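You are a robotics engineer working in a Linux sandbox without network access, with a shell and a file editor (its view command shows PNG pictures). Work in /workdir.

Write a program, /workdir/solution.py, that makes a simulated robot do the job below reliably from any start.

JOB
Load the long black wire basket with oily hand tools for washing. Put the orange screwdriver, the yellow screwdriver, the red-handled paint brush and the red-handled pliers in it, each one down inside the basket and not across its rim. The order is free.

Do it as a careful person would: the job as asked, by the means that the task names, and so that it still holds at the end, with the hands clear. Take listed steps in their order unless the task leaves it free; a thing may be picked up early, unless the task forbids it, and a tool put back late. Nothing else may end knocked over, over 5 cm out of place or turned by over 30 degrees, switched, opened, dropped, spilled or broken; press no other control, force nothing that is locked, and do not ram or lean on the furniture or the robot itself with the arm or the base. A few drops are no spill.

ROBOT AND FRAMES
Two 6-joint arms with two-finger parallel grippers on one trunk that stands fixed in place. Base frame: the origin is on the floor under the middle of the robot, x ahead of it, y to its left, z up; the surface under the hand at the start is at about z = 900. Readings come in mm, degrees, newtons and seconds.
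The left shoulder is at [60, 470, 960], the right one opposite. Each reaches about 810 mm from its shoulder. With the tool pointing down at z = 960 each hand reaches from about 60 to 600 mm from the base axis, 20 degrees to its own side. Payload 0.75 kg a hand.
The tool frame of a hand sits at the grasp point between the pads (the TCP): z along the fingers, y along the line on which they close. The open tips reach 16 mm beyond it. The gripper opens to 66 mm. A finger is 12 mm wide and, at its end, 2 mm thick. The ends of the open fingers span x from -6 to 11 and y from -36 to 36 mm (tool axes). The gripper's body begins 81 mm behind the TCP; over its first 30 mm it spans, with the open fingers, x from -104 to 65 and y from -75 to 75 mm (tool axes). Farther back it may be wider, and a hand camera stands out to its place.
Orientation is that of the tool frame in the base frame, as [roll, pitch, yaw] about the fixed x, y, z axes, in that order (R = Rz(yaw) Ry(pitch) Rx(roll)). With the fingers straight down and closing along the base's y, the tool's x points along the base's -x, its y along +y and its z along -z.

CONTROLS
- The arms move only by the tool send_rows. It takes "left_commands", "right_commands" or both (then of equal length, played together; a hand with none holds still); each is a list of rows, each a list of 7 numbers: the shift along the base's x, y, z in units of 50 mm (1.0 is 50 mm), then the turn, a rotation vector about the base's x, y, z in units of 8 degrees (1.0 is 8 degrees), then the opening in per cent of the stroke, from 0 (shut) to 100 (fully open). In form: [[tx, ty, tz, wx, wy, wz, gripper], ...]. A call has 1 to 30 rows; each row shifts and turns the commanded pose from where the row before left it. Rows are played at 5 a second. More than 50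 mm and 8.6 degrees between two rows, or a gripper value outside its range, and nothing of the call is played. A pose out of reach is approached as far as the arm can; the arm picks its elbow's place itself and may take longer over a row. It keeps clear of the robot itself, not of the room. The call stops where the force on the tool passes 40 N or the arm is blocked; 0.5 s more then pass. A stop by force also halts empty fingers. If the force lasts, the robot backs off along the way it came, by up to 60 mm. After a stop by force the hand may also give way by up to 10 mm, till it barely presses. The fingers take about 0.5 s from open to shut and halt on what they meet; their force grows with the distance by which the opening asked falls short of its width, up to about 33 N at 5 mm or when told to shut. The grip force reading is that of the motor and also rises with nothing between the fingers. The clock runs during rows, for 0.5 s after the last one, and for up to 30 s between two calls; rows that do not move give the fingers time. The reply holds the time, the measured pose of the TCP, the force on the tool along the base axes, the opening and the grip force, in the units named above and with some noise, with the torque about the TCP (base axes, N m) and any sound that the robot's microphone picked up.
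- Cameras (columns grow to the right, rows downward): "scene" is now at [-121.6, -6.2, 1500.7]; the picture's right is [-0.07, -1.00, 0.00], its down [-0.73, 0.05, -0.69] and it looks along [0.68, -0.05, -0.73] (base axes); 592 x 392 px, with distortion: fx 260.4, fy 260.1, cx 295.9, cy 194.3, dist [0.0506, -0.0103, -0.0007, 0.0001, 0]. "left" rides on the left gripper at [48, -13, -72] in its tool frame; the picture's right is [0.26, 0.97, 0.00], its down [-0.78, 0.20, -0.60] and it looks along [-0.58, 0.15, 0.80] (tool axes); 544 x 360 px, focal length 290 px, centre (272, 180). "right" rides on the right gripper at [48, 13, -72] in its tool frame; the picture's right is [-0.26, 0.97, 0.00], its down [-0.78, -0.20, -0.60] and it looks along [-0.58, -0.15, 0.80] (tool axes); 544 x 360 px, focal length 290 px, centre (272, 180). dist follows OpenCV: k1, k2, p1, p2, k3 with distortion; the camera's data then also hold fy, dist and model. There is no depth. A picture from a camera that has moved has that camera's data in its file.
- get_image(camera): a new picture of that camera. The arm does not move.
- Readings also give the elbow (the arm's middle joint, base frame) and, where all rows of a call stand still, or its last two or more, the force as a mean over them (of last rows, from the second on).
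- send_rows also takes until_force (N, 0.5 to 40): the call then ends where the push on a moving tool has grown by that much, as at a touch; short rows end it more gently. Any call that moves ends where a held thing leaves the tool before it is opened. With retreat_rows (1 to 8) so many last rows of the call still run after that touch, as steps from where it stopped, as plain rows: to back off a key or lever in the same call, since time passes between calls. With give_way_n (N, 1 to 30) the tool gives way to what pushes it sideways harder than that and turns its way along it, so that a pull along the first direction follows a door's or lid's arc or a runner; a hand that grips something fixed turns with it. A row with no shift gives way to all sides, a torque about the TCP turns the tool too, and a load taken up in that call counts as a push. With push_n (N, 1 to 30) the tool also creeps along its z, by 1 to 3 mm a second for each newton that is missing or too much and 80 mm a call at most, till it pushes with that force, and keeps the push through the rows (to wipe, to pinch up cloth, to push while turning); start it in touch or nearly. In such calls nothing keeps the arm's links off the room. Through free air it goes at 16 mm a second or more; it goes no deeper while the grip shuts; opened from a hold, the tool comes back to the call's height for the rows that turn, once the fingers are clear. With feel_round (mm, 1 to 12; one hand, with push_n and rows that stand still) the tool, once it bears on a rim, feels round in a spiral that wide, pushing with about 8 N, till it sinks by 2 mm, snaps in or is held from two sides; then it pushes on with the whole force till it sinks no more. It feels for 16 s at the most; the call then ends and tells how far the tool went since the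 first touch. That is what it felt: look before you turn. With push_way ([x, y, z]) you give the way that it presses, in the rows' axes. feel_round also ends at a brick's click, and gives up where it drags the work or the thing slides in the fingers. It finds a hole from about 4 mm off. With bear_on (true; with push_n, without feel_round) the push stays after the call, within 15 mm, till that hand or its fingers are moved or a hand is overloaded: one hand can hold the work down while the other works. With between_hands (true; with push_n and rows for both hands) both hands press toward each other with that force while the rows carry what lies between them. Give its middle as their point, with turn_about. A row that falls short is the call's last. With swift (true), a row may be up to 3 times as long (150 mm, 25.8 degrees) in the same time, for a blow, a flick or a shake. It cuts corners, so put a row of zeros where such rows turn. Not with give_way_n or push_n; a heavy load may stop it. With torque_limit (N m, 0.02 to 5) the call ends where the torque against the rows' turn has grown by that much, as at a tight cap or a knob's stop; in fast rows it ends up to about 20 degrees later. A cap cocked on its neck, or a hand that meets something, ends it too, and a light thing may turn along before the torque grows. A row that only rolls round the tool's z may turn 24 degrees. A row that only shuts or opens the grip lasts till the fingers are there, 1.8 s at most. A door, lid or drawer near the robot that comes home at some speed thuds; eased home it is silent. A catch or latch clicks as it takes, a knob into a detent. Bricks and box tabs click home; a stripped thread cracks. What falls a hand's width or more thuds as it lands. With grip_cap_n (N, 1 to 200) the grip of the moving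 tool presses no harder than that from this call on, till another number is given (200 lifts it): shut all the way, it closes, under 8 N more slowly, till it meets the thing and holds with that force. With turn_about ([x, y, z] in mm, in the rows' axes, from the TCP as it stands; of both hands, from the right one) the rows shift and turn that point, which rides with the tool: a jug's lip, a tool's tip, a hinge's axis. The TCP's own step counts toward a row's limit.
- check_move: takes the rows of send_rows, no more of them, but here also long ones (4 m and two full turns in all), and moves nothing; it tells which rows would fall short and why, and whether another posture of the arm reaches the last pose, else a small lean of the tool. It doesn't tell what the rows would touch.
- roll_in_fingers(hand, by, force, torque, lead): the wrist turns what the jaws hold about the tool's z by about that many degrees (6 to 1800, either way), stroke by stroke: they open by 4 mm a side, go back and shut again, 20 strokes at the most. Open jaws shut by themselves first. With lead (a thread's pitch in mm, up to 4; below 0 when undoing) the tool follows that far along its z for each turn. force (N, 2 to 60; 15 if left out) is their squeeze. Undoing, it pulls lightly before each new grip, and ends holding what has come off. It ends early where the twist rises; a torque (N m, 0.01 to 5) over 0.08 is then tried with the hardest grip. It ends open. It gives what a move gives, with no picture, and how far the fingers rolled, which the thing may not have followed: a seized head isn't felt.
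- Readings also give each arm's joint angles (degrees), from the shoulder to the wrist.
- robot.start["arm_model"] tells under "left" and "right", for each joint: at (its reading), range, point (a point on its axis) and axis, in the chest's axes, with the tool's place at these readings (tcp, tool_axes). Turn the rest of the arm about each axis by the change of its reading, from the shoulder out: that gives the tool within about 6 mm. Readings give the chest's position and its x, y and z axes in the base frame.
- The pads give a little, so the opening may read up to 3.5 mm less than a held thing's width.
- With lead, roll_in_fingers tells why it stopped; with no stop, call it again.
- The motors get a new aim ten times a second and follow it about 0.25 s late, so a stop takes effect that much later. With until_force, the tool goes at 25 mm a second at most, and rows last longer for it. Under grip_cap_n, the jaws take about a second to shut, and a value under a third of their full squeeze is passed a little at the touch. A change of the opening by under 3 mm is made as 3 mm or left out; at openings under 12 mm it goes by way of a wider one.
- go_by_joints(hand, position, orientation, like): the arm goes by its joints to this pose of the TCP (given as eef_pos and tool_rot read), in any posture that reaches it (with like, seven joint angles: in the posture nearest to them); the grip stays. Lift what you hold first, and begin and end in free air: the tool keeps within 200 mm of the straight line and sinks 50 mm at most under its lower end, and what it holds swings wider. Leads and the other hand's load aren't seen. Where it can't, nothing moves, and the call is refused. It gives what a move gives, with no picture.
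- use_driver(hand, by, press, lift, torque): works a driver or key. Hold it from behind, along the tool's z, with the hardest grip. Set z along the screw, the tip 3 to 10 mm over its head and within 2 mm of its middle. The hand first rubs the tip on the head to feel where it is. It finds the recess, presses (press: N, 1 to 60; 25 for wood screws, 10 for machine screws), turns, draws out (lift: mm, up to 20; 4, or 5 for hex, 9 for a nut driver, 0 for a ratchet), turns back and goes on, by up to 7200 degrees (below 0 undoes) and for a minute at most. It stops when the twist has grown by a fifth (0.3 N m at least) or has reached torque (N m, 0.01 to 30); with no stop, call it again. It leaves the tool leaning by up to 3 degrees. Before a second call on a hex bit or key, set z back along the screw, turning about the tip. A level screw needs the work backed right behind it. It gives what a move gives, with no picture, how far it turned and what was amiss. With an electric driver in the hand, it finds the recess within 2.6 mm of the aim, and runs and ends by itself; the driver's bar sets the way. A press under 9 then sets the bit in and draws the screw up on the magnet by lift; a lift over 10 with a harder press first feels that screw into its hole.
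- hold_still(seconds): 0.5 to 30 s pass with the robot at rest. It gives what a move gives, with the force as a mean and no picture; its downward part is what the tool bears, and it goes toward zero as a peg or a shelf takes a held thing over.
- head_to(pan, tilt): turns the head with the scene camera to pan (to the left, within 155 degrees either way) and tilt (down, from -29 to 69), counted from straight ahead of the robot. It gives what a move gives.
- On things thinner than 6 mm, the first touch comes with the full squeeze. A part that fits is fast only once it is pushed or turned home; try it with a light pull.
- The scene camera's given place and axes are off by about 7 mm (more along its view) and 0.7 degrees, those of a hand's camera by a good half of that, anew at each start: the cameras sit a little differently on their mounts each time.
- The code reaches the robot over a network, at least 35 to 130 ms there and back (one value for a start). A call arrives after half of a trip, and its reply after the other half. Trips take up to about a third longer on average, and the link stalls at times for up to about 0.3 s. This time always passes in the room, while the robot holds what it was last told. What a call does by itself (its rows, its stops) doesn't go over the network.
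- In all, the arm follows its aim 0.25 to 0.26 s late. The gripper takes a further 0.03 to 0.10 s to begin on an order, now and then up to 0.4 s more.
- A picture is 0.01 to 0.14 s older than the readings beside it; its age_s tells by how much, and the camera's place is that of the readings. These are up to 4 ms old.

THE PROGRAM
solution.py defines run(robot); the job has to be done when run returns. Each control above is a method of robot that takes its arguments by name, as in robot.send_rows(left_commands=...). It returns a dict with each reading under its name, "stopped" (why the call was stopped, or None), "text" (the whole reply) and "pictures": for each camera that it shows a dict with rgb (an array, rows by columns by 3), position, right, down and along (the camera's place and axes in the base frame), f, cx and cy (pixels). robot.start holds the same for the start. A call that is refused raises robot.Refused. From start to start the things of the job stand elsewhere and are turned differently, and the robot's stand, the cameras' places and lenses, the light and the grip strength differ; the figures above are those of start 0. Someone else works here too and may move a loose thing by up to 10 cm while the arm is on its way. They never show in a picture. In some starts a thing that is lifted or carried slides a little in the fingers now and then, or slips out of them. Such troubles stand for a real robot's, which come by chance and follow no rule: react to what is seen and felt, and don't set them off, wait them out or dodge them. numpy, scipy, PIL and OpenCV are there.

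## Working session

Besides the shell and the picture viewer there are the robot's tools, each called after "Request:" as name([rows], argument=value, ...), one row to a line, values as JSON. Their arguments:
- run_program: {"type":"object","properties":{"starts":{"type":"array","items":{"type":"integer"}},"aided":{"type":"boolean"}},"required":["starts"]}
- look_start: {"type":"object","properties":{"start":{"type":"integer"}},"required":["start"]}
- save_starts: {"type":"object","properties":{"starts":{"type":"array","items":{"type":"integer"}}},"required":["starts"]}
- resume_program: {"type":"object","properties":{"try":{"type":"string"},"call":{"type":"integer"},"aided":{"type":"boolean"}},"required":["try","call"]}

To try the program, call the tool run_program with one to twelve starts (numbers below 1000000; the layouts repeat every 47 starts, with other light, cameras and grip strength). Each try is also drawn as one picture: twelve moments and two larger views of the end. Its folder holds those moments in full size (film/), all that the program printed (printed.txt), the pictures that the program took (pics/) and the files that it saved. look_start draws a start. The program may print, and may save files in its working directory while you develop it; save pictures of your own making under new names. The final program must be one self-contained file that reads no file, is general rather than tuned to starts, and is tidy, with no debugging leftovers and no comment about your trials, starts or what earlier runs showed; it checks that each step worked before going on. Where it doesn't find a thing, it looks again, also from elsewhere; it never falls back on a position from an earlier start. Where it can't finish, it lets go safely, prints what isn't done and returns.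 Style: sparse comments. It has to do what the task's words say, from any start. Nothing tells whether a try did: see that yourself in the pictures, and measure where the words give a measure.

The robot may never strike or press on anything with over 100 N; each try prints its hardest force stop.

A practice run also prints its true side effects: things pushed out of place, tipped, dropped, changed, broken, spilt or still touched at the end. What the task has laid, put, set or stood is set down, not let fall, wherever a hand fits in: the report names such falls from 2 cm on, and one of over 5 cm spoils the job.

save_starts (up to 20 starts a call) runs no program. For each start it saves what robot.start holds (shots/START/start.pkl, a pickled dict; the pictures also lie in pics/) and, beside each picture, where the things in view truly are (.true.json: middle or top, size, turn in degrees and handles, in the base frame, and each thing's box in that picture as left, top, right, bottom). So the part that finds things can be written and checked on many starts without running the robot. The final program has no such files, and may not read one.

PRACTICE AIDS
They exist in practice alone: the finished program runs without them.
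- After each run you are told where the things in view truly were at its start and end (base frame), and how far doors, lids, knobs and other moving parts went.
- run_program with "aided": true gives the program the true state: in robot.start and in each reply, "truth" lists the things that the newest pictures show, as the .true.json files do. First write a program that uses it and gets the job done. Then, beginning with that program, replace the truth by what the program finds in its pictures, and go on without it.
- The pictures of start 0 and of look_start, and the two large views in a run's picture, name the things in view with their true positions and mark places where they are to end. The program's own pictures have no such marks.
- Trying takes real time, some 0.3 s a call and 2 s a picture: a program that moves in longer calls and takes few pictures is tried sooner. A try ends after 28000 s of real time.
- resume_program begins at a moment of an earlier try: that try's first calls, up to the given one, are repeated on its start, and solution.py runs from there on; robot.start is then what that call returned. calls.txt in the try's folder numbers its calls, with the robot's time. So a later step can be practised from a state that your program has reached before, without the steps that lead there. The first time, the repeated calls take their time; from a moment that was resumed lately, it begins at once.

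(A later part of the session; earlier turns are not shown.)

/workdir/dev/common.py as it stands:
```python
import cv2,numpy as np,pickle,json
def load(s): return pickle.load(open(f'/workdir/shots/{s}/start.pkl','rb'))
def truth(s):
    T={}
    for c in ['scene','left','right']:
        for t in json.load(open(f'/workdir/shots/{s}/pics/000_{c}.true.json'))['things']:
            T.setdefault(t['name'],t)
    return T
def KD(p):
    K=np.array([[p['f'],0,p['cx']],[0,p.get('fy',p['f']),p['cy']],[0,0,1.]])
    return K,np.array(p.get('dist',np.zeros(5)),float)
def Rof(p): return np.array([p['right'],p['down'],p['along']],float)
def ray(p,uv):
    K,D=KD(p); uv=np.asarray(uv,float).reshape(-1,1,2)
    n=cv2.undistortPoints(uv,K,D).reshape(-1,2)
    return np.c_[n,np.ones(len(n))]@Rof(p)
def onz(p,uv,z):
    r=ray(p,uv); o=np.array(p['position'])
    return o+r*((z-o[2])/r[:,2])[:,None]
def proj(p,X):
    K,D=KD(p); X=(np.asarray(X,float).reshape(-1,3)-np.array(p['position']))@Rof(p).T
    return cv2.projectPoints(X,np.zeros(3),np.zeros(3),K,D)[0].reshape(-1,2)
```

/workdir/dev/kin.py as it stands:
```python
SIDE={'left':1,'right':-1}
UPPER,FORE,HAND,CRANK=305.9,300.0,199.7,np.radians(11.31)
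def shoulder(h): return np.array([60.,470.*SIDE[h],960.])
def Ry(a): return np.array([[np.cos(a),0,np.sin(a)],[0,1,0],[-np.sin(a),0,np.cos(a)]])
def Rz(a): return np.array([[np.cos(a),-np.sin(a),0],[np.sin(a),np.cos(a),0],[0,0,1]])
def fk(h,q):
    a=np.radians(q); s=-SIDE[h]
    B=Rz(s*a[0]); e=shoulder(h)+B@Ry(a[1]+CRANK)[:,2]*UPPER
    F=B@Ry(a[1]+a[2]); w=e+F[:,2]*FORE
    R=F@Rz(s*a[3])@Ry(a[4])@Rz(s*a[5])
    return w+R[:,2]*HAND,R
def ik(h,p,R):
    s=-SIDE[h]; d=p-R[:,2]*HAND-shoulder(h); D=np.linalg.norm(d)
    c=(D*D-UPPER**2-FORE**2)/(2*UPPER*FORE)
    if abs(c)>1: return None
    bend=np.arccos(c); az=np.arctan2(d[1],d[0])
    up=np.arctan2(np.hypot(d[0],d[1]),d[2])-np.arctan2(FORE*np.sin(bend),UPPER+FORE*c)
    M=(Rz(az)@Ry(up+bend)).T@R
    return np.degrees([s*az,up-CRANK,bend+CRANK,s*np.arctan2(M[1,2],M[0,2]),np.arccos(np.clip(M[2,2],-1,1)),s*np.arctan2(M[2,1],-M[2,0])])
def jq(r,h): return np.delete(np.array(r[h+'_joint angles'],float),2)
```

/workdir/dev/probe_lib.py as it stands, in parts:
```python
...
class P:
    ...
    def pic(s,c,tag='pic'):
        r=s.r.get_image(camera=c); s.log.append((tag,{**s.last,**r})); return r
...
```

View /workdir/pics/z.png

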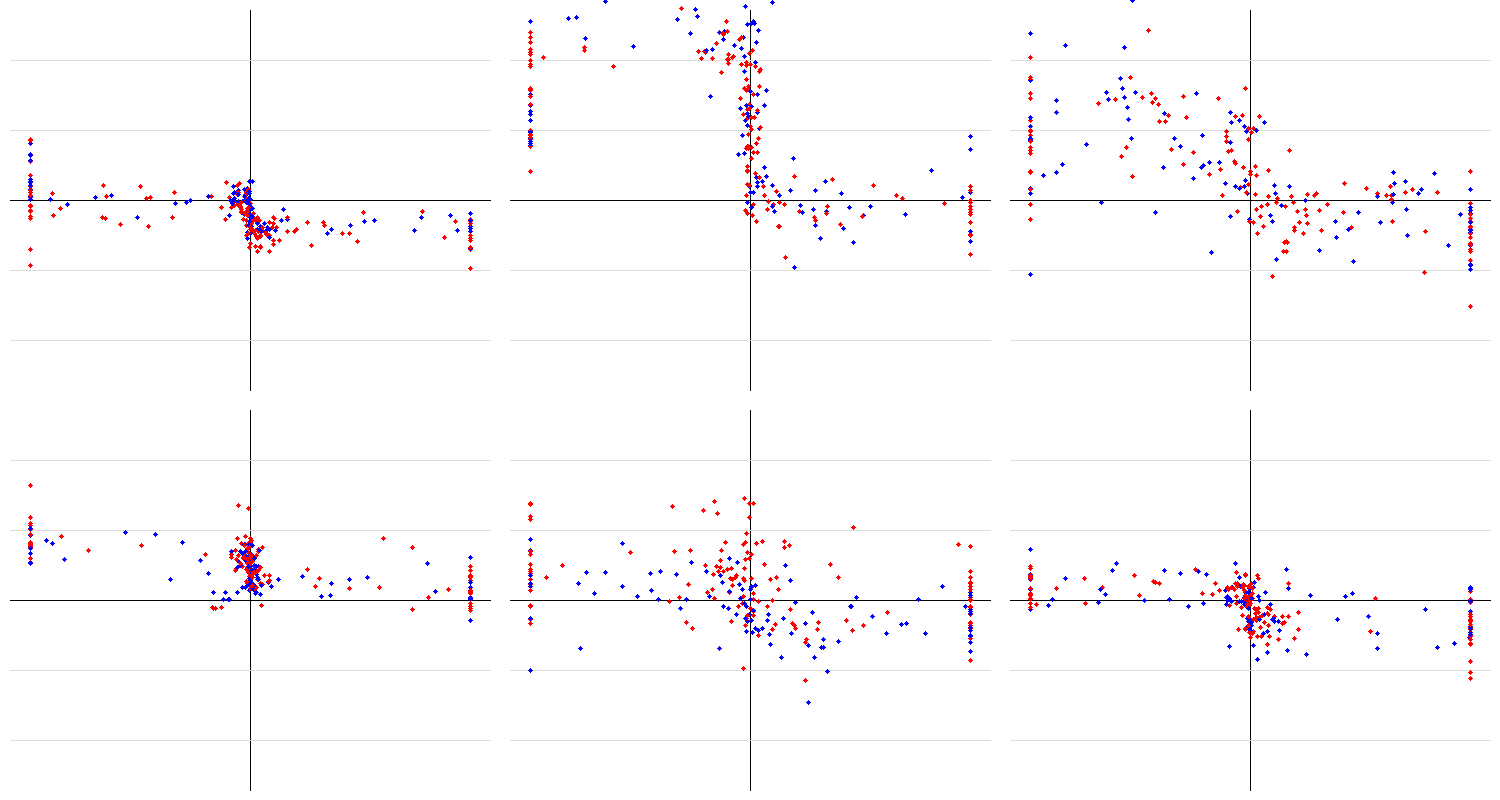

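```bash
cd /workdir; cat > dev/vis.py <<'E'
import itertools
import cv2
import numpy as np
from scipy.spatial.transform import Rotation
BENCH=900.
HALF_L,HALF_W,RIM,FLOOR=183.,48.5,1033.,902.
def rotv(v): return Rotation.from_rotvec(np.radians(v)).as_matrix()
def rotz(a): return rotv([0,0,a])
class View:
    def __init__(self,pic):
        self.f,self.c=pic['f'],np.array([pic['cx'],pic['cy']])
        self.pos=np.array(pic['position'],float)
        self.R=np.array([pic['right'],pic['down'],pic['along']],float).T
        self.rgb=np.ascontiguousarray(pic['rgb'])
        if 'dist' in pic:
            K=np.array([[self.f,0,self.c[0]],[0,pic['fy'],self.c[1]],[0,0,1]]); N=K.copy(); N[1,1]=self.f
            self.rgb=cv2.undistort(self.rgb,K,np.array(pic['dist'],float),None,N)
        self.light=np.log(self.rgb.astype(np.float32).mean(2)+25)
    def moved(self,fix,about):
        v=object.__new__(View); v.__dict__.update(self.__dict__)
        T=rotv(fix[3:]); v.R=T@self.R; v.pos=about+fix[:3]+T@(self.pos-about)
        return v
    def project(self,X):
        c=(X-self.pos)@self.R
        return c[...,:2]/np.maximum(c[...,2:],1.)*self.f+self.c
    def cast(self,uv,z):
        d=np.concatenate([(uv-self.c)/self.f,np.ones(uv.shape[:-1]+(1,))],-1)@self.R.T
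        return self.pos+d*((z-self.pos[2])/np.minimum(d[...,2:],-1e-3))
    def sample(self,img,X,border=0):
        uv=self.project(X).clip(-50,5000).astype(np.float32)
        return cv2.remap(img,uv[...,0],uv[...,1],cv2.INTER_LINEAR,borderValue=border)
def disk(r): return cv2.getStructuringElement(cv2.MORPH_ELLIPSE,(2*r+1,2*r+1))
def free_mask(view):
    g=cv2.GaussianBlur(view.rgb,(0,0),1.0).astype(np.float32)
    v=g.max(2)
    dark=cv2.morphologyEx((v<62).astype(np.uint8),cv2.MORPH_OPEN,disk(11))
    vivid=cv2.morphologyEx(((v-g.min(2)>0.55*v+8)&(g[...,2]<v)).astype(np.uint8),cv2.MORPH_OPEN,disk(3))
    return 1-cv2.dilate(dark|vivid,disk(5)).astype(np.float32)
def wire_lines(view,free,mid,along,across,half,wire,reach,slope,keep):
    """Dark wires that run roughly along a model edge: (strength, two pixels, their places on the edge)."""
    ts=np.linspace(-half,half,241)
    ok=view.sample(free,(mid+ts[:,None]*along)[None]+np.linspace(-reach,reach,9)[:,None,None]*across).max(0)>.5
    if ok.sum()<12: return []
    a,b=ts[ok][[0,-1]]
    ends=mid+np.outer([a,b],along); depth=(ends-view.pos)@view.R[:,2]
    s=np.linspace(0,1,100); ts=a+(b-a)*s*depth[0]/(s*depth[0]+(1-s)*depth[1])
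    span=np.linalg.norm(np.diff(view.project(ends),axis=0))
    P=mid+ts[:,None]*along
    px=np.linalg.norm(P-view.pos,axis=1)/view.f
    sight=view.pos-P; sight-=np.outer(sight@along,along)
    k=np.linalg.norm(sight,axis=1)/np.maximum(np.abs(sight@np.cross(along,across)),1)
    step=.5; d=np.arange(-reach-slope*half,reach+slope*half,step)
    def at(img,off): return view.sample(img,P[:,None]+(d[None]+off[:,None])[...,None]*across)
    out,inn=k*(wire/2+1.2*px),k*np.maximum(wire/2-1.2*px,0)
    resp=sum(np.clip(at(view.light,sg*out)-at(view.light,sg*inn),-.5,.5) for sg in(-1,1))
    resp*=(at(free,out)>.99)&(at(free,-out)>.99)
    tc=np.median(ts); slopes=np.arange(-slope,slope+1e-6,.6/(b-a)*2)
    idx=np.arange(len(d))[None,None]+np.rint(np.outer(slopes,ts-tc)/step).astype(int)[...,None]
    table=(resp[np.arange(100)[None,:,None],idx.clip(0,len(d)-1)]).mean(1)*span
    table[:,np.abs(d)>reach]=-1
    found=[]
    for _ in range(keep):
        i,j=np.unravel_index(table.argmax(),table.shape)
        if table[i,j]<6: break
        w=resp[np.arange(100),idx[i,:,j].clip(0,len(d)-1)].clip(0)
        cw=np.cumsum(w); t=ts[np.searchsorted(cw,cw[-1]*np.array([.12,.88]))]
        X=mid+np.outer(t,along)
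        found.append((table[i,j],view.project(X+np.outer(d[j]+slopes[i]*(t-tc),across))))
        table[:,np.abs(d-d[j])<2.5]=-1
    return found
def basket_edges(basket,dims=None):
    L,W,Z,F=dims or (HALF_L,HALF_W,RIM,FLOOR)
    B=rotz(basket[2]); c=np.array([basket[0],basket[1],0.]); x,y,z=B.T
    sides=[(c+s*W*x+h*z,y,x,L,w) for h,w in((Z,5.),(F,3.5)) for s in(-1,1)]
    ends=[(c+s*L*y+h*z,x,y,W,w) for h,w in((Z,5.),(F,3.5)) for s in(-1,1)]
    return sides,ends
def line_misfit(view,edge,uv):
    n=np.cross(edge[0]-view.pos,edge[1])@view.R
    return (np.c_[uv-view.c,np.full(len(uv),view.f)]@n)/np.hypot(n[0],n[1])
def fit_hand_to_basket(view,tcp,basket,prior,spread,log=None):
    free=free_mask(view); sides,ends=basket_edges(basket)
    fix=prior.copy()
    for edges,reach,slope,keep,noise in((sides,32,.16,5,2.5),(sides,8,.04,3,1.5),(sides+ends,5,.03,1,1.2)):
        v=view.moved(fix,tcp); near=[view.moved(fix+e*.1,tcp) for e in np.eye(6)]
        options=[]
        for i,e in enumerate(edges):
            opt=[(0.,np.zeros((6,6)),np.zeros(6),0.,None)]
            for strength,uv in wire_lines(v,free,*e,reach*(1 if i<4 else 4),slope,keep):
                r=line_misfit(v,e,uv); J=np.array([line_misfit(n,e,uv)-r for n in near]).T/.1/noise; r=r/noise
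                opt.append((strength,J.T@J,J.T@r,r@r,uv))
            options.append(opt)
        combos=np.array(list(itertools.product(*[range(len(o)) for o in options])))
        S,H,g,c=(sum(np.array([o[k] for o in opt])[combos[:,i]] for i,opt in enumerate(options)) for k in range(4))
        r0=(fix-prior)/spread
        H=H+np.diag(spread**-2.); g=g+r0/spread
        dx=-np.linalg.solve(H,g[...,None])[...,0]
        chi=c+r0@r0+(g*dx).sum(1)
        best=np.argmax(S-3*chi)
        fix=fix+dx[best]
        got=[opt[k] for opt,k in zip(options,combos[best])]
    if log is not None: log.append((got,chi[best],free))
    return fix,np.array([o[0] for o in got])
E
cat > dev/t_hand.py <<'E'
import sys,glob,pickle,time; sys.path.insert(0,'/workdir/dev')
from vis import *
import common
np.set_printoptions(precision=1,suppress=True,linewidth=200)
exec(open('/workdir/dev/kin.py').read())
def draw(view,basket,got=(),free=None):
    im=view.rgb[:,:,::-1].copy()
    if free is not None: im[free<.5,0]=90
    for e in sum(basket_edges(basket),[]):
        X=e[0]+np.linspace(-e[3],e[3],60)[:,None]*e[1]; X=X[(X-view.pos)@view.R[:,2]>20]
        for u in view.project(X): cv2.circle(im,tuple(int(round(a)) for a in u.clip(-99,999)),1,(0,255,0),-1)
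    for o in got:
        if o[4] is not None:
            for u in o[4]: cv2.circle(im,tuple(int(round(a)) for a in u),4,(0,0,255),1)
    return im
if __name__=='__main__':
  ims=[];res=[]
  for f in sorted(glob.glob('/workdir/runs/009_*/log.pkl')):
    s=int(f.split('start')[1].split('/')[0]); b=common.truth(s)['mesh basket']; c=b.get('top') or b['centre']; basket=(c[0],c[1],b['yaw']%180-90)
    for t,r in pickle.load(open(f,'rb')):
        if t!='pic' or 'scene' in r['pictures']: continue
        h=list(r['pictures'])[0]; v=View(r['pictures'][h]); tcp=np.array(r[h+'_eef_pos']); log=[]; t0=time.time()
        fix,S=fit_hand_to_basket(v,tcp,basket,np.zeros(6),np.array([12,12,7,3.5,3.5,3.5]),log)
        print(s,h[0],fix,S.round(),round(log[0][1],1))
        res.append((s,h,r,basket,fix,log[0][0]))
        ims.append(cv2.resize(draw(v.moved(fix,tcp),basket,log[0][0],log[0][2]),(476,315)))
  pickle.dump(res,open('/workdir/dev/res.pkl','wb'))
  ims=ims[::4][:16]
  cv2.imwrite('/workdir/pics/z.png',np.vstack([np.hstack(ims[i:i+4]) for i in range(0,len(ims)-3,4)]))
E
time python3 dev/t_hand.py
```

```text
0 r [  3.6   8.3 -12.9  -1.6  -1.7   0.1] [ 98. 206.  35. 134.   0.  65.   0.  47.] 5.4
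0 r [  3.9 -13.  -13.6  -0.7  -1.2  -0.1] [107. 148.  87. 149.  28.  55.   0.  41.] 15.5
0 r [  3.7   0.  -13.1  -1.7  -1.6  -0.3] [ 44. 184.   7. 111.   0.   0.   0.   0.] 5.4
0 r [  3.5   6.5 -13.4  -1.5  -1.5   0.1] [107. 199.  84. 149.   0.  54.   0.  43.] 7.4
0 r [  6.1   5.  -10.8  -1.3  -1.2  -0.4] [110. 246.  92. 163.   0.  58.   0.  39.] 6.0
0 r [  5.6   0.4 -11.5  -1.6  -1.1  -0. ] [ 82. 159.  64. 145. 172.  13.   0.  46.] 7.3
0 r [  4.4   5.4 -13.2  -1.2  -1.6  -0.3] [112. 162.  80. 126.   0.  42.   0.  32.] 8.7
0 l [-2.   2.6  3.6 -3.9  1.4 -0.1] [ 90. 169.   0.  91.  27.   0.  41.   0.] 3.1
0 l [-2.8  5.7  2.5 -3.8  0.9 -0.2] [113. 218.  46.  91.  23.   0.  26.   0.] 4.7
0 l [-1.   8.4  3.9 -4.3  2.  -0.3] [114. 144.  75.  98.   0.  15.  27.   0.] 8.9
0 l [-1.2  7.9  3.8 -4.4  1.2 -0.1] [ 76. 131.   0.  76.  45.  87.  48.   0.] 2.8
0 l [-0.3  8.2  4.6 -4.2  1.9  0.1] [106. 210.  40.  96.  31.   0.  51.   0.] 9.0
0 l [-0.9 12.5  2.7 -4.6  2.  -0.2] [116. 194.  59.  92.  14.   7.  21.   0.] 10.0
0 l [-5.4  8.3  2.8 -3.6  0.8 -0.9] [ 11. 114.   0. 110.  33.  95.  35.   0.] 2.5
1 r [-2.3  3.2 -3.6  0.8  0.2 -0.8] [ 83. 208.  46. 132.   0.  31.   0.  25.] 2.2
1 r [-4.7  6.3 -0.9 -0.1 -0.1 -1.3] [ 64. 198.  67. 169.   0.  45.   0.  25.] 2.9
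1 r [-1.4  7.8 -3.7  0.3  0.5 -0.9] [101. 232.  68. 173.   0.  47.   0.  36.] 4.0
1 r [-2.9  4.8 -2.6  0.3 -0.1 -0.7] [  0. 202.   0. 134.   0.  23.   0.  25.] 0.6
1 r [-1.9  1.7 -3.8  1.   0.4 -0.7] [ 99. 160.  58.  84.   0.  31.   0.  48.] 1.4
1 r [-2.6  0.4 -3.8  0.8  0.2 -0.6] [ 44. 192.  82. 124.   0.  13.   0.   8.] 2.2
1 r [-5.2  2.1 -0.6  0.1 -0.3 -0.9] [ 57. 202.  68. 171.   0.  44.   0.  30.] 2.4
1 l [-2.9 -5.7  7.6 -2.5 -1.1 -2.5] [ 37. 102.  25.  75.  50.   0.  43.   0.] 4.4
1 l [-2.2  1.2  6.8  0.  -0.9 -1.5] [68. 85.  0. 91. 42. 73.  0.  0.] 5.1
1 l [12.5  4.1 -4.5 -1.2  1.7 -1.7] [ 10. 110.   0.  61.  31.  13.   0.   0.] 2.6
1 l [ 4.3  1.3 -2.9 -2.1  0.4 -1.4] [ 0. 99.  0. 74. 24.  0.  0.  0.] 1.9
1 l [-1.1 -2.3  2.5 -3.8 -1.  -1.8] [26. 95. 16. 54. 34.  0. 42.  0.] 3.1
1 l [ 3.3  1.2  7.5 -2.  -0.4 -1.7] [35. 67. 43. 58. 29. 44.  0.  0.] 6.8
1 l [ 6.2 14.3 -3.9 -1.3  0.6 -0.8] [  0. 121.   0.  69.  30.  53.   0.   0.] 4.3
13 r [-1.1  0.  -5.2 -0.7  0.5  2.6] [ 23. 133.   0. 124.   0.   0.   0.   0.] 1.9
13 r [-2.8 -4.2 -0.7  1.6  0.3  3. ] [105. 191.  75. 137.   0.  40.   0.  34.] 4.5
13 r [-2.1 -0.8 -2.9  1.2  1.5  3.1] [ 76. 187.  68. 153.   0.  43.   0.  34.] 6.5
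13 r [-6.2 -1.1  1.   0.5 -0.9  3. ] [ 40. 228.  41. 131.   0.  43.   0.  36.] 3.0
13 r [ -2.5 -13.1  -0.9   2.    0.4   3.1] [ 66. 216.  22. 158.  36.  42.   0.  39.] 11.4
13 r [ 8.5 -1.3 -9.1 -1.1  3.6  1.4] [ 38. 184.   0. 170.   0.   7.   0.   0.] 5.9
13 r [-2.7 -4.9 -3.1  1.4  1.9  3.1] [ 99. 162.  61. 106. 117.  68.   0.  48.] 4.9
3 r [  3.   -1.9 -10.1  -1.2   1.4  -2.1] [105. 270.  43. 153.   0.  58.   0.  37.] 17.1
3 r [  1.4   5.1 -11.9  -1.7   0.3  -1.7] [103. 225.  58. 101.   0.  69.   0.  43.] 5.2
3 r [  2.6  -2.6 -10.9  -1.1   1.6  -1.8] [108. 209.  54. 133.   0.  58.   0.  36.] 17.6
3 r [  1.9  -0.3 -11.6  -0.8   2.3  -1.2] [ 82. 184.  71. 144.   0.  48.   0.  31.] 10.7
3 r [  0.8   8.  -11.7  -1.7   1.3  -1.2] [ 52. 154.   0.  99.   0.  58.   0.  49.] 4.9
3 r [  1.9  -0.5 -10.5  -1.3   1.2  -2.4] [ 97. 266. 101. 161.   0.  64.   0.  35.] 16.2
3 r [-2.3 -2.5 -6.9 -1.2  1.5 -1.2] [ 83. 145.  72. 152. 125.  36.   0.  39.] 5.7
3 l [ 0.9  7.7 -9.8  1.  -1.6 -3.1] [ 34. 114.   0.  49.  20.  43.  24.   0.] 5.1
3 l [-2.7  9.  -4.9  2.6 -2.5 -2.3] [ 68.  88.  41.  49.  34. 126.   0.   0.] 9.5
3 l [-1.3  6.  -6.3  1.4 -1.9 -2.6] [ 81. 183.  52.  53.   0.   0.  36.   0.] 11.9
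3 l [ 2.1  6.6 -9.2  0.7 -0.2 -3. ] [ 68.  80.  43.   0.  41. 129.  37.   0.] 3.9
3 l [ 0.2 -0.1 -6.7  1.7 -0.3 -2.2] [ 76. 169.  41.  51.  19.   0.  27.   0.] 4.8
3 l [ 1.2 -0.4 -9.4  1.7 -1.3 -2.7] [ 60. 200.   0.  61.  19.   0.  29.   0.] 4.1
3 l [-0.6  8.8 -5.8  1.1 -1.5 -2.9] [ 64. 106.  37.  53.  29. 117.  34.   0.] 17.3
4 r [-6.6 11.4  5.7  1.5  0.4 -1.4] [ 51. 178.  37.  83.   0.  29.   0.  61.] 9.9
4 r [-7.   6.   5.1  2.4 -0.5 -1.2] [ 44. 145.  64. 103.   0.  59.   0.  33.] 10.2
4 r [-2.2  9.1  2.5  2.9  0.6 -0.6] [ 79. 181.  45. 121.   0.  48.   0.  62.] 5.3
4 r [-2.7 -4.4 -2.8  0.6  1.  -1.9] [ 73. 246.  55. 172.   0.   6.   0.   0.] 2.4
4 r [-5.5  0.1 -2.4  3.1 -1.  -0.1] [ 61. 229.   0. 138.   0.   0.   0.   0.] 2.8
4 r [-5.1  6.3 -1.7  2.9 -1.1 -0.4] [ 98. 248.  43. 160.   0.  43.   0.  18.] 3.2
4 r [-4.6  7.2 -0.7  2.4 -1.3 -0.7] [100. 241.  56. 158.   0.  33.   0.  15.] 2.8
4 l [ -2.9   7.4 -10.2   0.3  -3.1  -0.6] [ 75. 166.  79.  82.  20.  58.  27.   0.] 21.1
4 l [ -5.1   4.6 -10.3   2.5  -4.7  -0.7] [ 88. 216.   0.  92.  18.   0.   0.   0.] 5.7
4 l [-3.5  5.  -9.5  0.5 -4.  -1.3] [ 87. 167.  84.  91.  18.  22.  13.   0.] 20.2
4 l [-3.8 13.5 -9.6  1.  -3.5 -1.4] [ 96. 173.  44.  91.  12.  27.   0.   0.] 13.2
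4 l [-4.4 -6.8 -8.1  2.5 -4.4 -0.6] [ 72. 165.   0.  92.  24.  30.   0.   0.] 5.6
4 l [ -5.4  -4.4 -10.6   1.   -4.6  -0.9] [ 71. 196.   0.  83.  24.   0.  26.   0.] 5.4
4 l [-7.  12.8 -7.3  0.1 -4.9 -1.6] [ 72. 222.  22. 113.   0.  43.  27.   0.] 18.4
9 r [ 3.7  2.2 -3.2 -0.7  1.9 -3.3] [ 94. 195.  61. 152.   0.  52.   0.  32.] 7.6
9 r [ 2.5 -7.  -3.3 -0.1  1.3 -2.7] [ 94. 233.  76. 158.   9.  13.   0.  23.] 19.7
9 r [ 3.8  2.1 -3.2 -0.8  1.1 -3.2] [ 54. 235.   0. 130.   0.  55.   0.  33.] 1.6
9 r [ 2.5  3.3 -4.6 -0.9  0.8 -2.9] [ 95. 220.  41. 131.   0.  44.   0.  34.] 4.2
9 r [ 3.3 -3.7 -4.1 -0.1  1.7 -2.8] [103. 209.  72. 133.   0.  32.   0.  23.] 6.9
9 r [ 3.2 -2.5 -3.8 -0.3  1.9 -2.7] [ 90. 153.  57. 149. 182.  42.   0.  29.] 6.8
9 r [ 2.3  2.5 -3.7 -0.8  1.9 -2.4] [ 88. 206.  49. 152.   0.  30.   0.  24.] 1.6
9 l [ 6.7  7.3 -8.1  1.3 -0.3 -2.7] [  6. 148.   0.  92.   0.  13.   0.   0.] 3.0
real	0m11.017s
user	0m10.144s
sys	0m1.006s
```

View /workdir/pics/z.png

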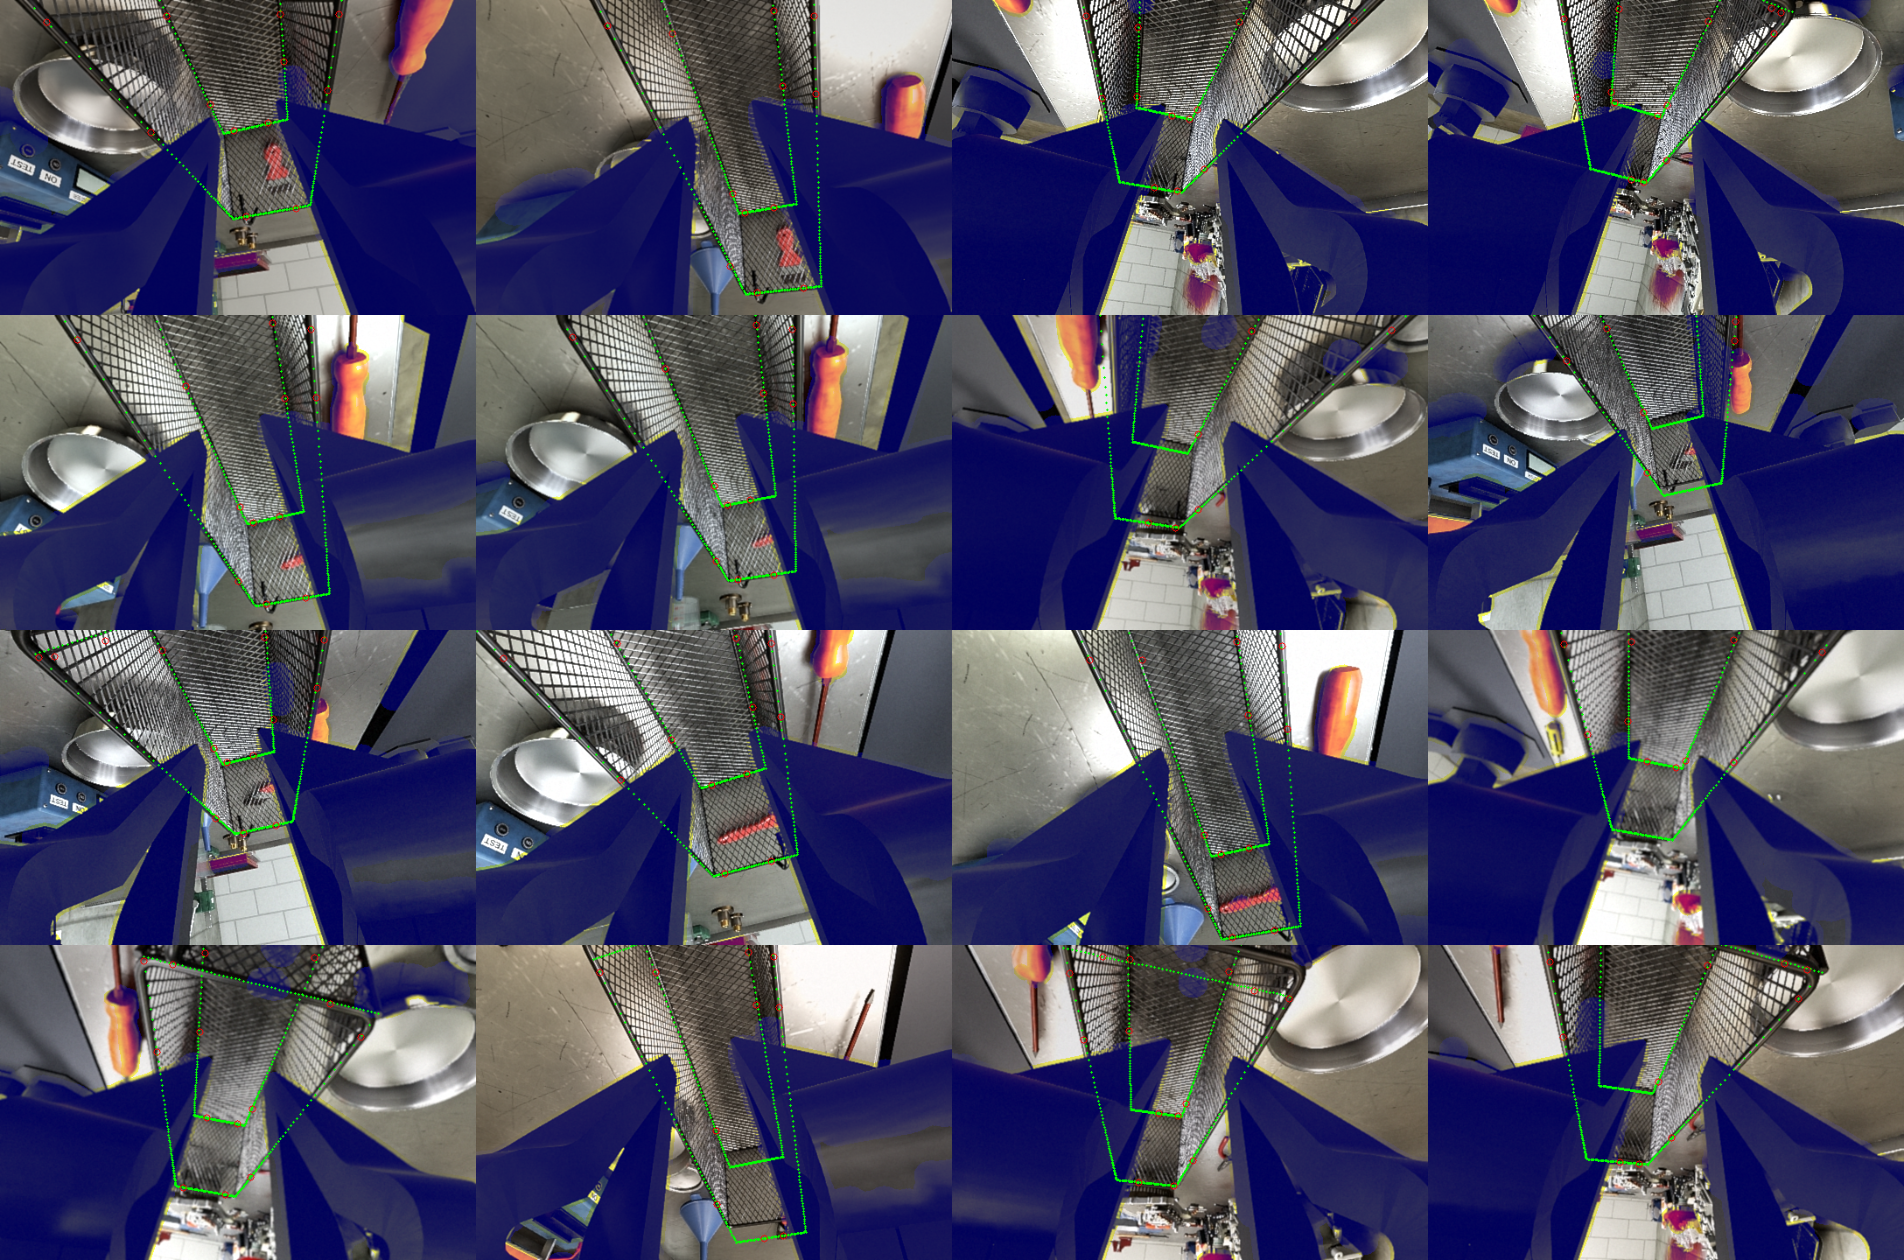

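```bash
cd /workdir; ls; ls dev runs; cat dev/common.py; cat dev/kin.py; cat dev/probe_lib.py
```

```text
dev
pics
runs
sheet.py
shots
solution.py
start0
tab.py
dev:
common.py
jerr.py
kin.py
probe_lib.py
rect.py
res.pkl
show.py
t_hand.py
vis.py

runs:
002_start1
004_start0
005_start0
006_start0
007_start0
008_start0
009_start0
009_start1
009_start13
009_start3
009_start4
009_start9
import cv2,numpy as np,pickle,json
def load(s): return pickle.load(open(f'/workdir/shots/{s}/start.pkl','rb'))
def truth(s):
    T={}
    for c in ['scene','left','right']:
        for t in json.load(open(f'/workdir/shots/{s}/pics/000_{c}.true.json'))['things']:
            T.setdefault(t['name'],t)
    return T
def KD(p):
    K=np.array([[p['f'],0,p['cx']],[0,p.get('fy',p['f']),p['cy']],[0,0,1.]])
    return K,np.array(p.get('dist',np.zeros(5)),float)
def Rof(p): return np.array([p['right'],p['down'],p['along']],float)
def ray(p,uv):
    K,D=KD(p); uv=np.asarray(uv,float).reshape(-1,1,2)
    n=cv2.undistortPoints(uv,K,D).reshape(-1,2)
    return np.c_[n,np.ones(len(n))]@Rof(p)
def onz(p,uv,z):
    r=ray(p,uv); o=np.array(p['position'])
    return o+r*((z-o[2])/r[:,2])[:,None]
def proj(p,X):
    K,D=KD(p); X=(np.asarray(X,float).reshape(-1,3)-np.array(p['position']))@Rof(p).T
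    return cv2.projectPoints(X,np.zeros(3),np.zeros(3),K,D)[0].reshape(-1,2)
SIDE={'left':1,'right':-1}
UPPER,FORE,HAND,CRANK=305.9,300.0,199.7,np.radians(11.31)
def shoulder(h): return np.array([60.,470.*SIDE[h],960.])
def Ry(a): return np.array([[np.cos(a),0,np.sin(a)],[0,1,0],[-np.sin(a),0,np.cos(a)]])
def Rz(a): return np.array([[np.cos(a),-np.sin(a),0],[np.sin(a),np.cos(a),0],[0,0,1]])
def fk(h,q):
    a=np.radians(q); s=-SIDE[h]
    B=Rz(s*a[0]); e=shoulder(h)+B@Ry(a[1]+CRANK)[:,2]*UPPER
    F=B@Ry(a[1]+a[2]); w=e+F[:,2]*FORE
    R=F@Rz(s*a[3])@Ry(a[4])@Rz(s*a[5])
    return w+R[:,2]*HAND,R
def ik(h,p,R):
    s=-SIDE[h]; d=p-R[:,2]*HAND-shoulder(h); D=np.linalg.norm(d)
    c=(D*D-UPPER**2-FORE**2)/(2*UPPER*FORE)
    if abs(c)>1: return None
    bend=np.arccos(c); az=np.arctan2(d[1],d[0])
    up=np.arctan2(np.hypot(d[0],d[1]),d[2])-np.arctan2(FORE*np.sin(bend),UPPER+FORE*c)
    M=(Rz(az)@Ry(up+bend)).T@R
    return np.degrees([s*az,up-CRANK,bend+CRANK,s*np.arctan2(M[1,2],M[0,2]),np.arccos(np.clip(M[2,2],-1,1)),s*np.arctan2(M[2,1],-M[2,0])])
def jq(r,h): return np.delete(np.array(r[h+'_joint angles'],float),2)
import numpy as np, pickle, time
from scipy.spatial.transform import Rotation as Rot
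def Rm(rpy): return Rot.from_euler('xyz',rpy,degrees=True).as_matrix()
def RV(v): return Rot.from_rotvec(np.radians(v)).as_matrix()
DOWN=np.diag([-1.,1,-1])
class P:
    def __init__(s,robot):
        s.r=robot; s.last=robot.start; s.log=[]
        s.cmd={h:(np.array(s.last[h+'_eef_pos'],float),Rm(s.last[h+'_tool_rot'])) for h in('left','right')}
        s.g={'left':100,'right':100}
    def pose(s,h): return np.array(s.last[h+'_eef_pos'],float),Rm(s.last[h+'_tool_rot'])
    def rec(s,tag,r):
        s.last={**s.last,**r}; s.log.append((tag,r)); return r
    def go(s,h,p,R=None,g=None,step=35,ang=7,hold=0,rebase=False,**kw):
        p0,R0=s.pose(h) if rebase else s.cmd[h]
        p=np.array(p,float); R=s.cmd[h][1] if R is None else R
        if g is not None: s.g[h]=g
        w=np.degrees(Rot.from_matrix(R@R0.T).as_rotvec())
        n=int(max(1,np.ceil(np.linalg.norm(p-p0)/step),np.ceil(np.linalg.norm(w)/ang)))
        rows=[[*((p-p0)/n/50),*(w/n/8),s.g[h]]]*n+[[0]*6+[s.g[h]]]*hold
        rows=[[float(v) for v in r] for r in rows]
        for i in range(0,len(rows),30):
            r=s.rec('go',s.r.send_rows(**{h+'_commands':rows[i:i+30]},**kw))
            if r['stopped']: break
        s.cmd[h]=(p,R); r['cmd']=(h,p,R)
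        q,Q=s.pose(h)
        print(h,'t',r['t'],'cmd',p.round(1),'err',(q-p).round(1),'rot',np.degrees(Rot.from_matrix(Q@R.T).as_rotvec()).round(1),'F',r[h+'_ft_force'],'open',r[h+'_opening'],r[h+'_grip_force'],'stop',r['stopped'],'pics',list(r.get('pictures',{})))
        return r
    def pic(s,c,tag='pic'):
        r=s.r.get_image(camera=c); s.log.append((tag,{**s.last,**r})); return r
    def save(s): pickle.dump(s.log,open('log.pkl','wb'))
    def servo(s,h,p,R,n=3,tol=2.0,**kw):
        p=np.array(p,float)
        s.go(h,p,R,**kw)
        for i in range(n):
            q,Q=s.pose(h)
            if np.linalg.norm(q-p)<tol: break
            s.go(h,s.cmd[h][0]+(p-q),R@Q.T@s.cmd[h][1])
    def shift(s,h,d,**kw): return s.go(h,s.cmd[h][0]+np.array(d,float),**kw)
    def truth(s,n):
        for t in s.last['truth']:
            if t['name']==n: return t
def U(yaw): return np.array([np.cos(np.radians(yaw)),np.sin(np.radians(yaw)),0])
def YAW(y): return RV([0,0,y])@DOWN
def touch(s,h,step=3,n=14):
    z0=s.pose(h)[0][2]; st=0
    for i in range(n):
        s.shift(h,[0,0,-step]); z=s.pose(h)[0][2]
        st=st+1 if z0-z<0.35*step and z<926 else 0
        z0=z
        if st>=1: break
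```

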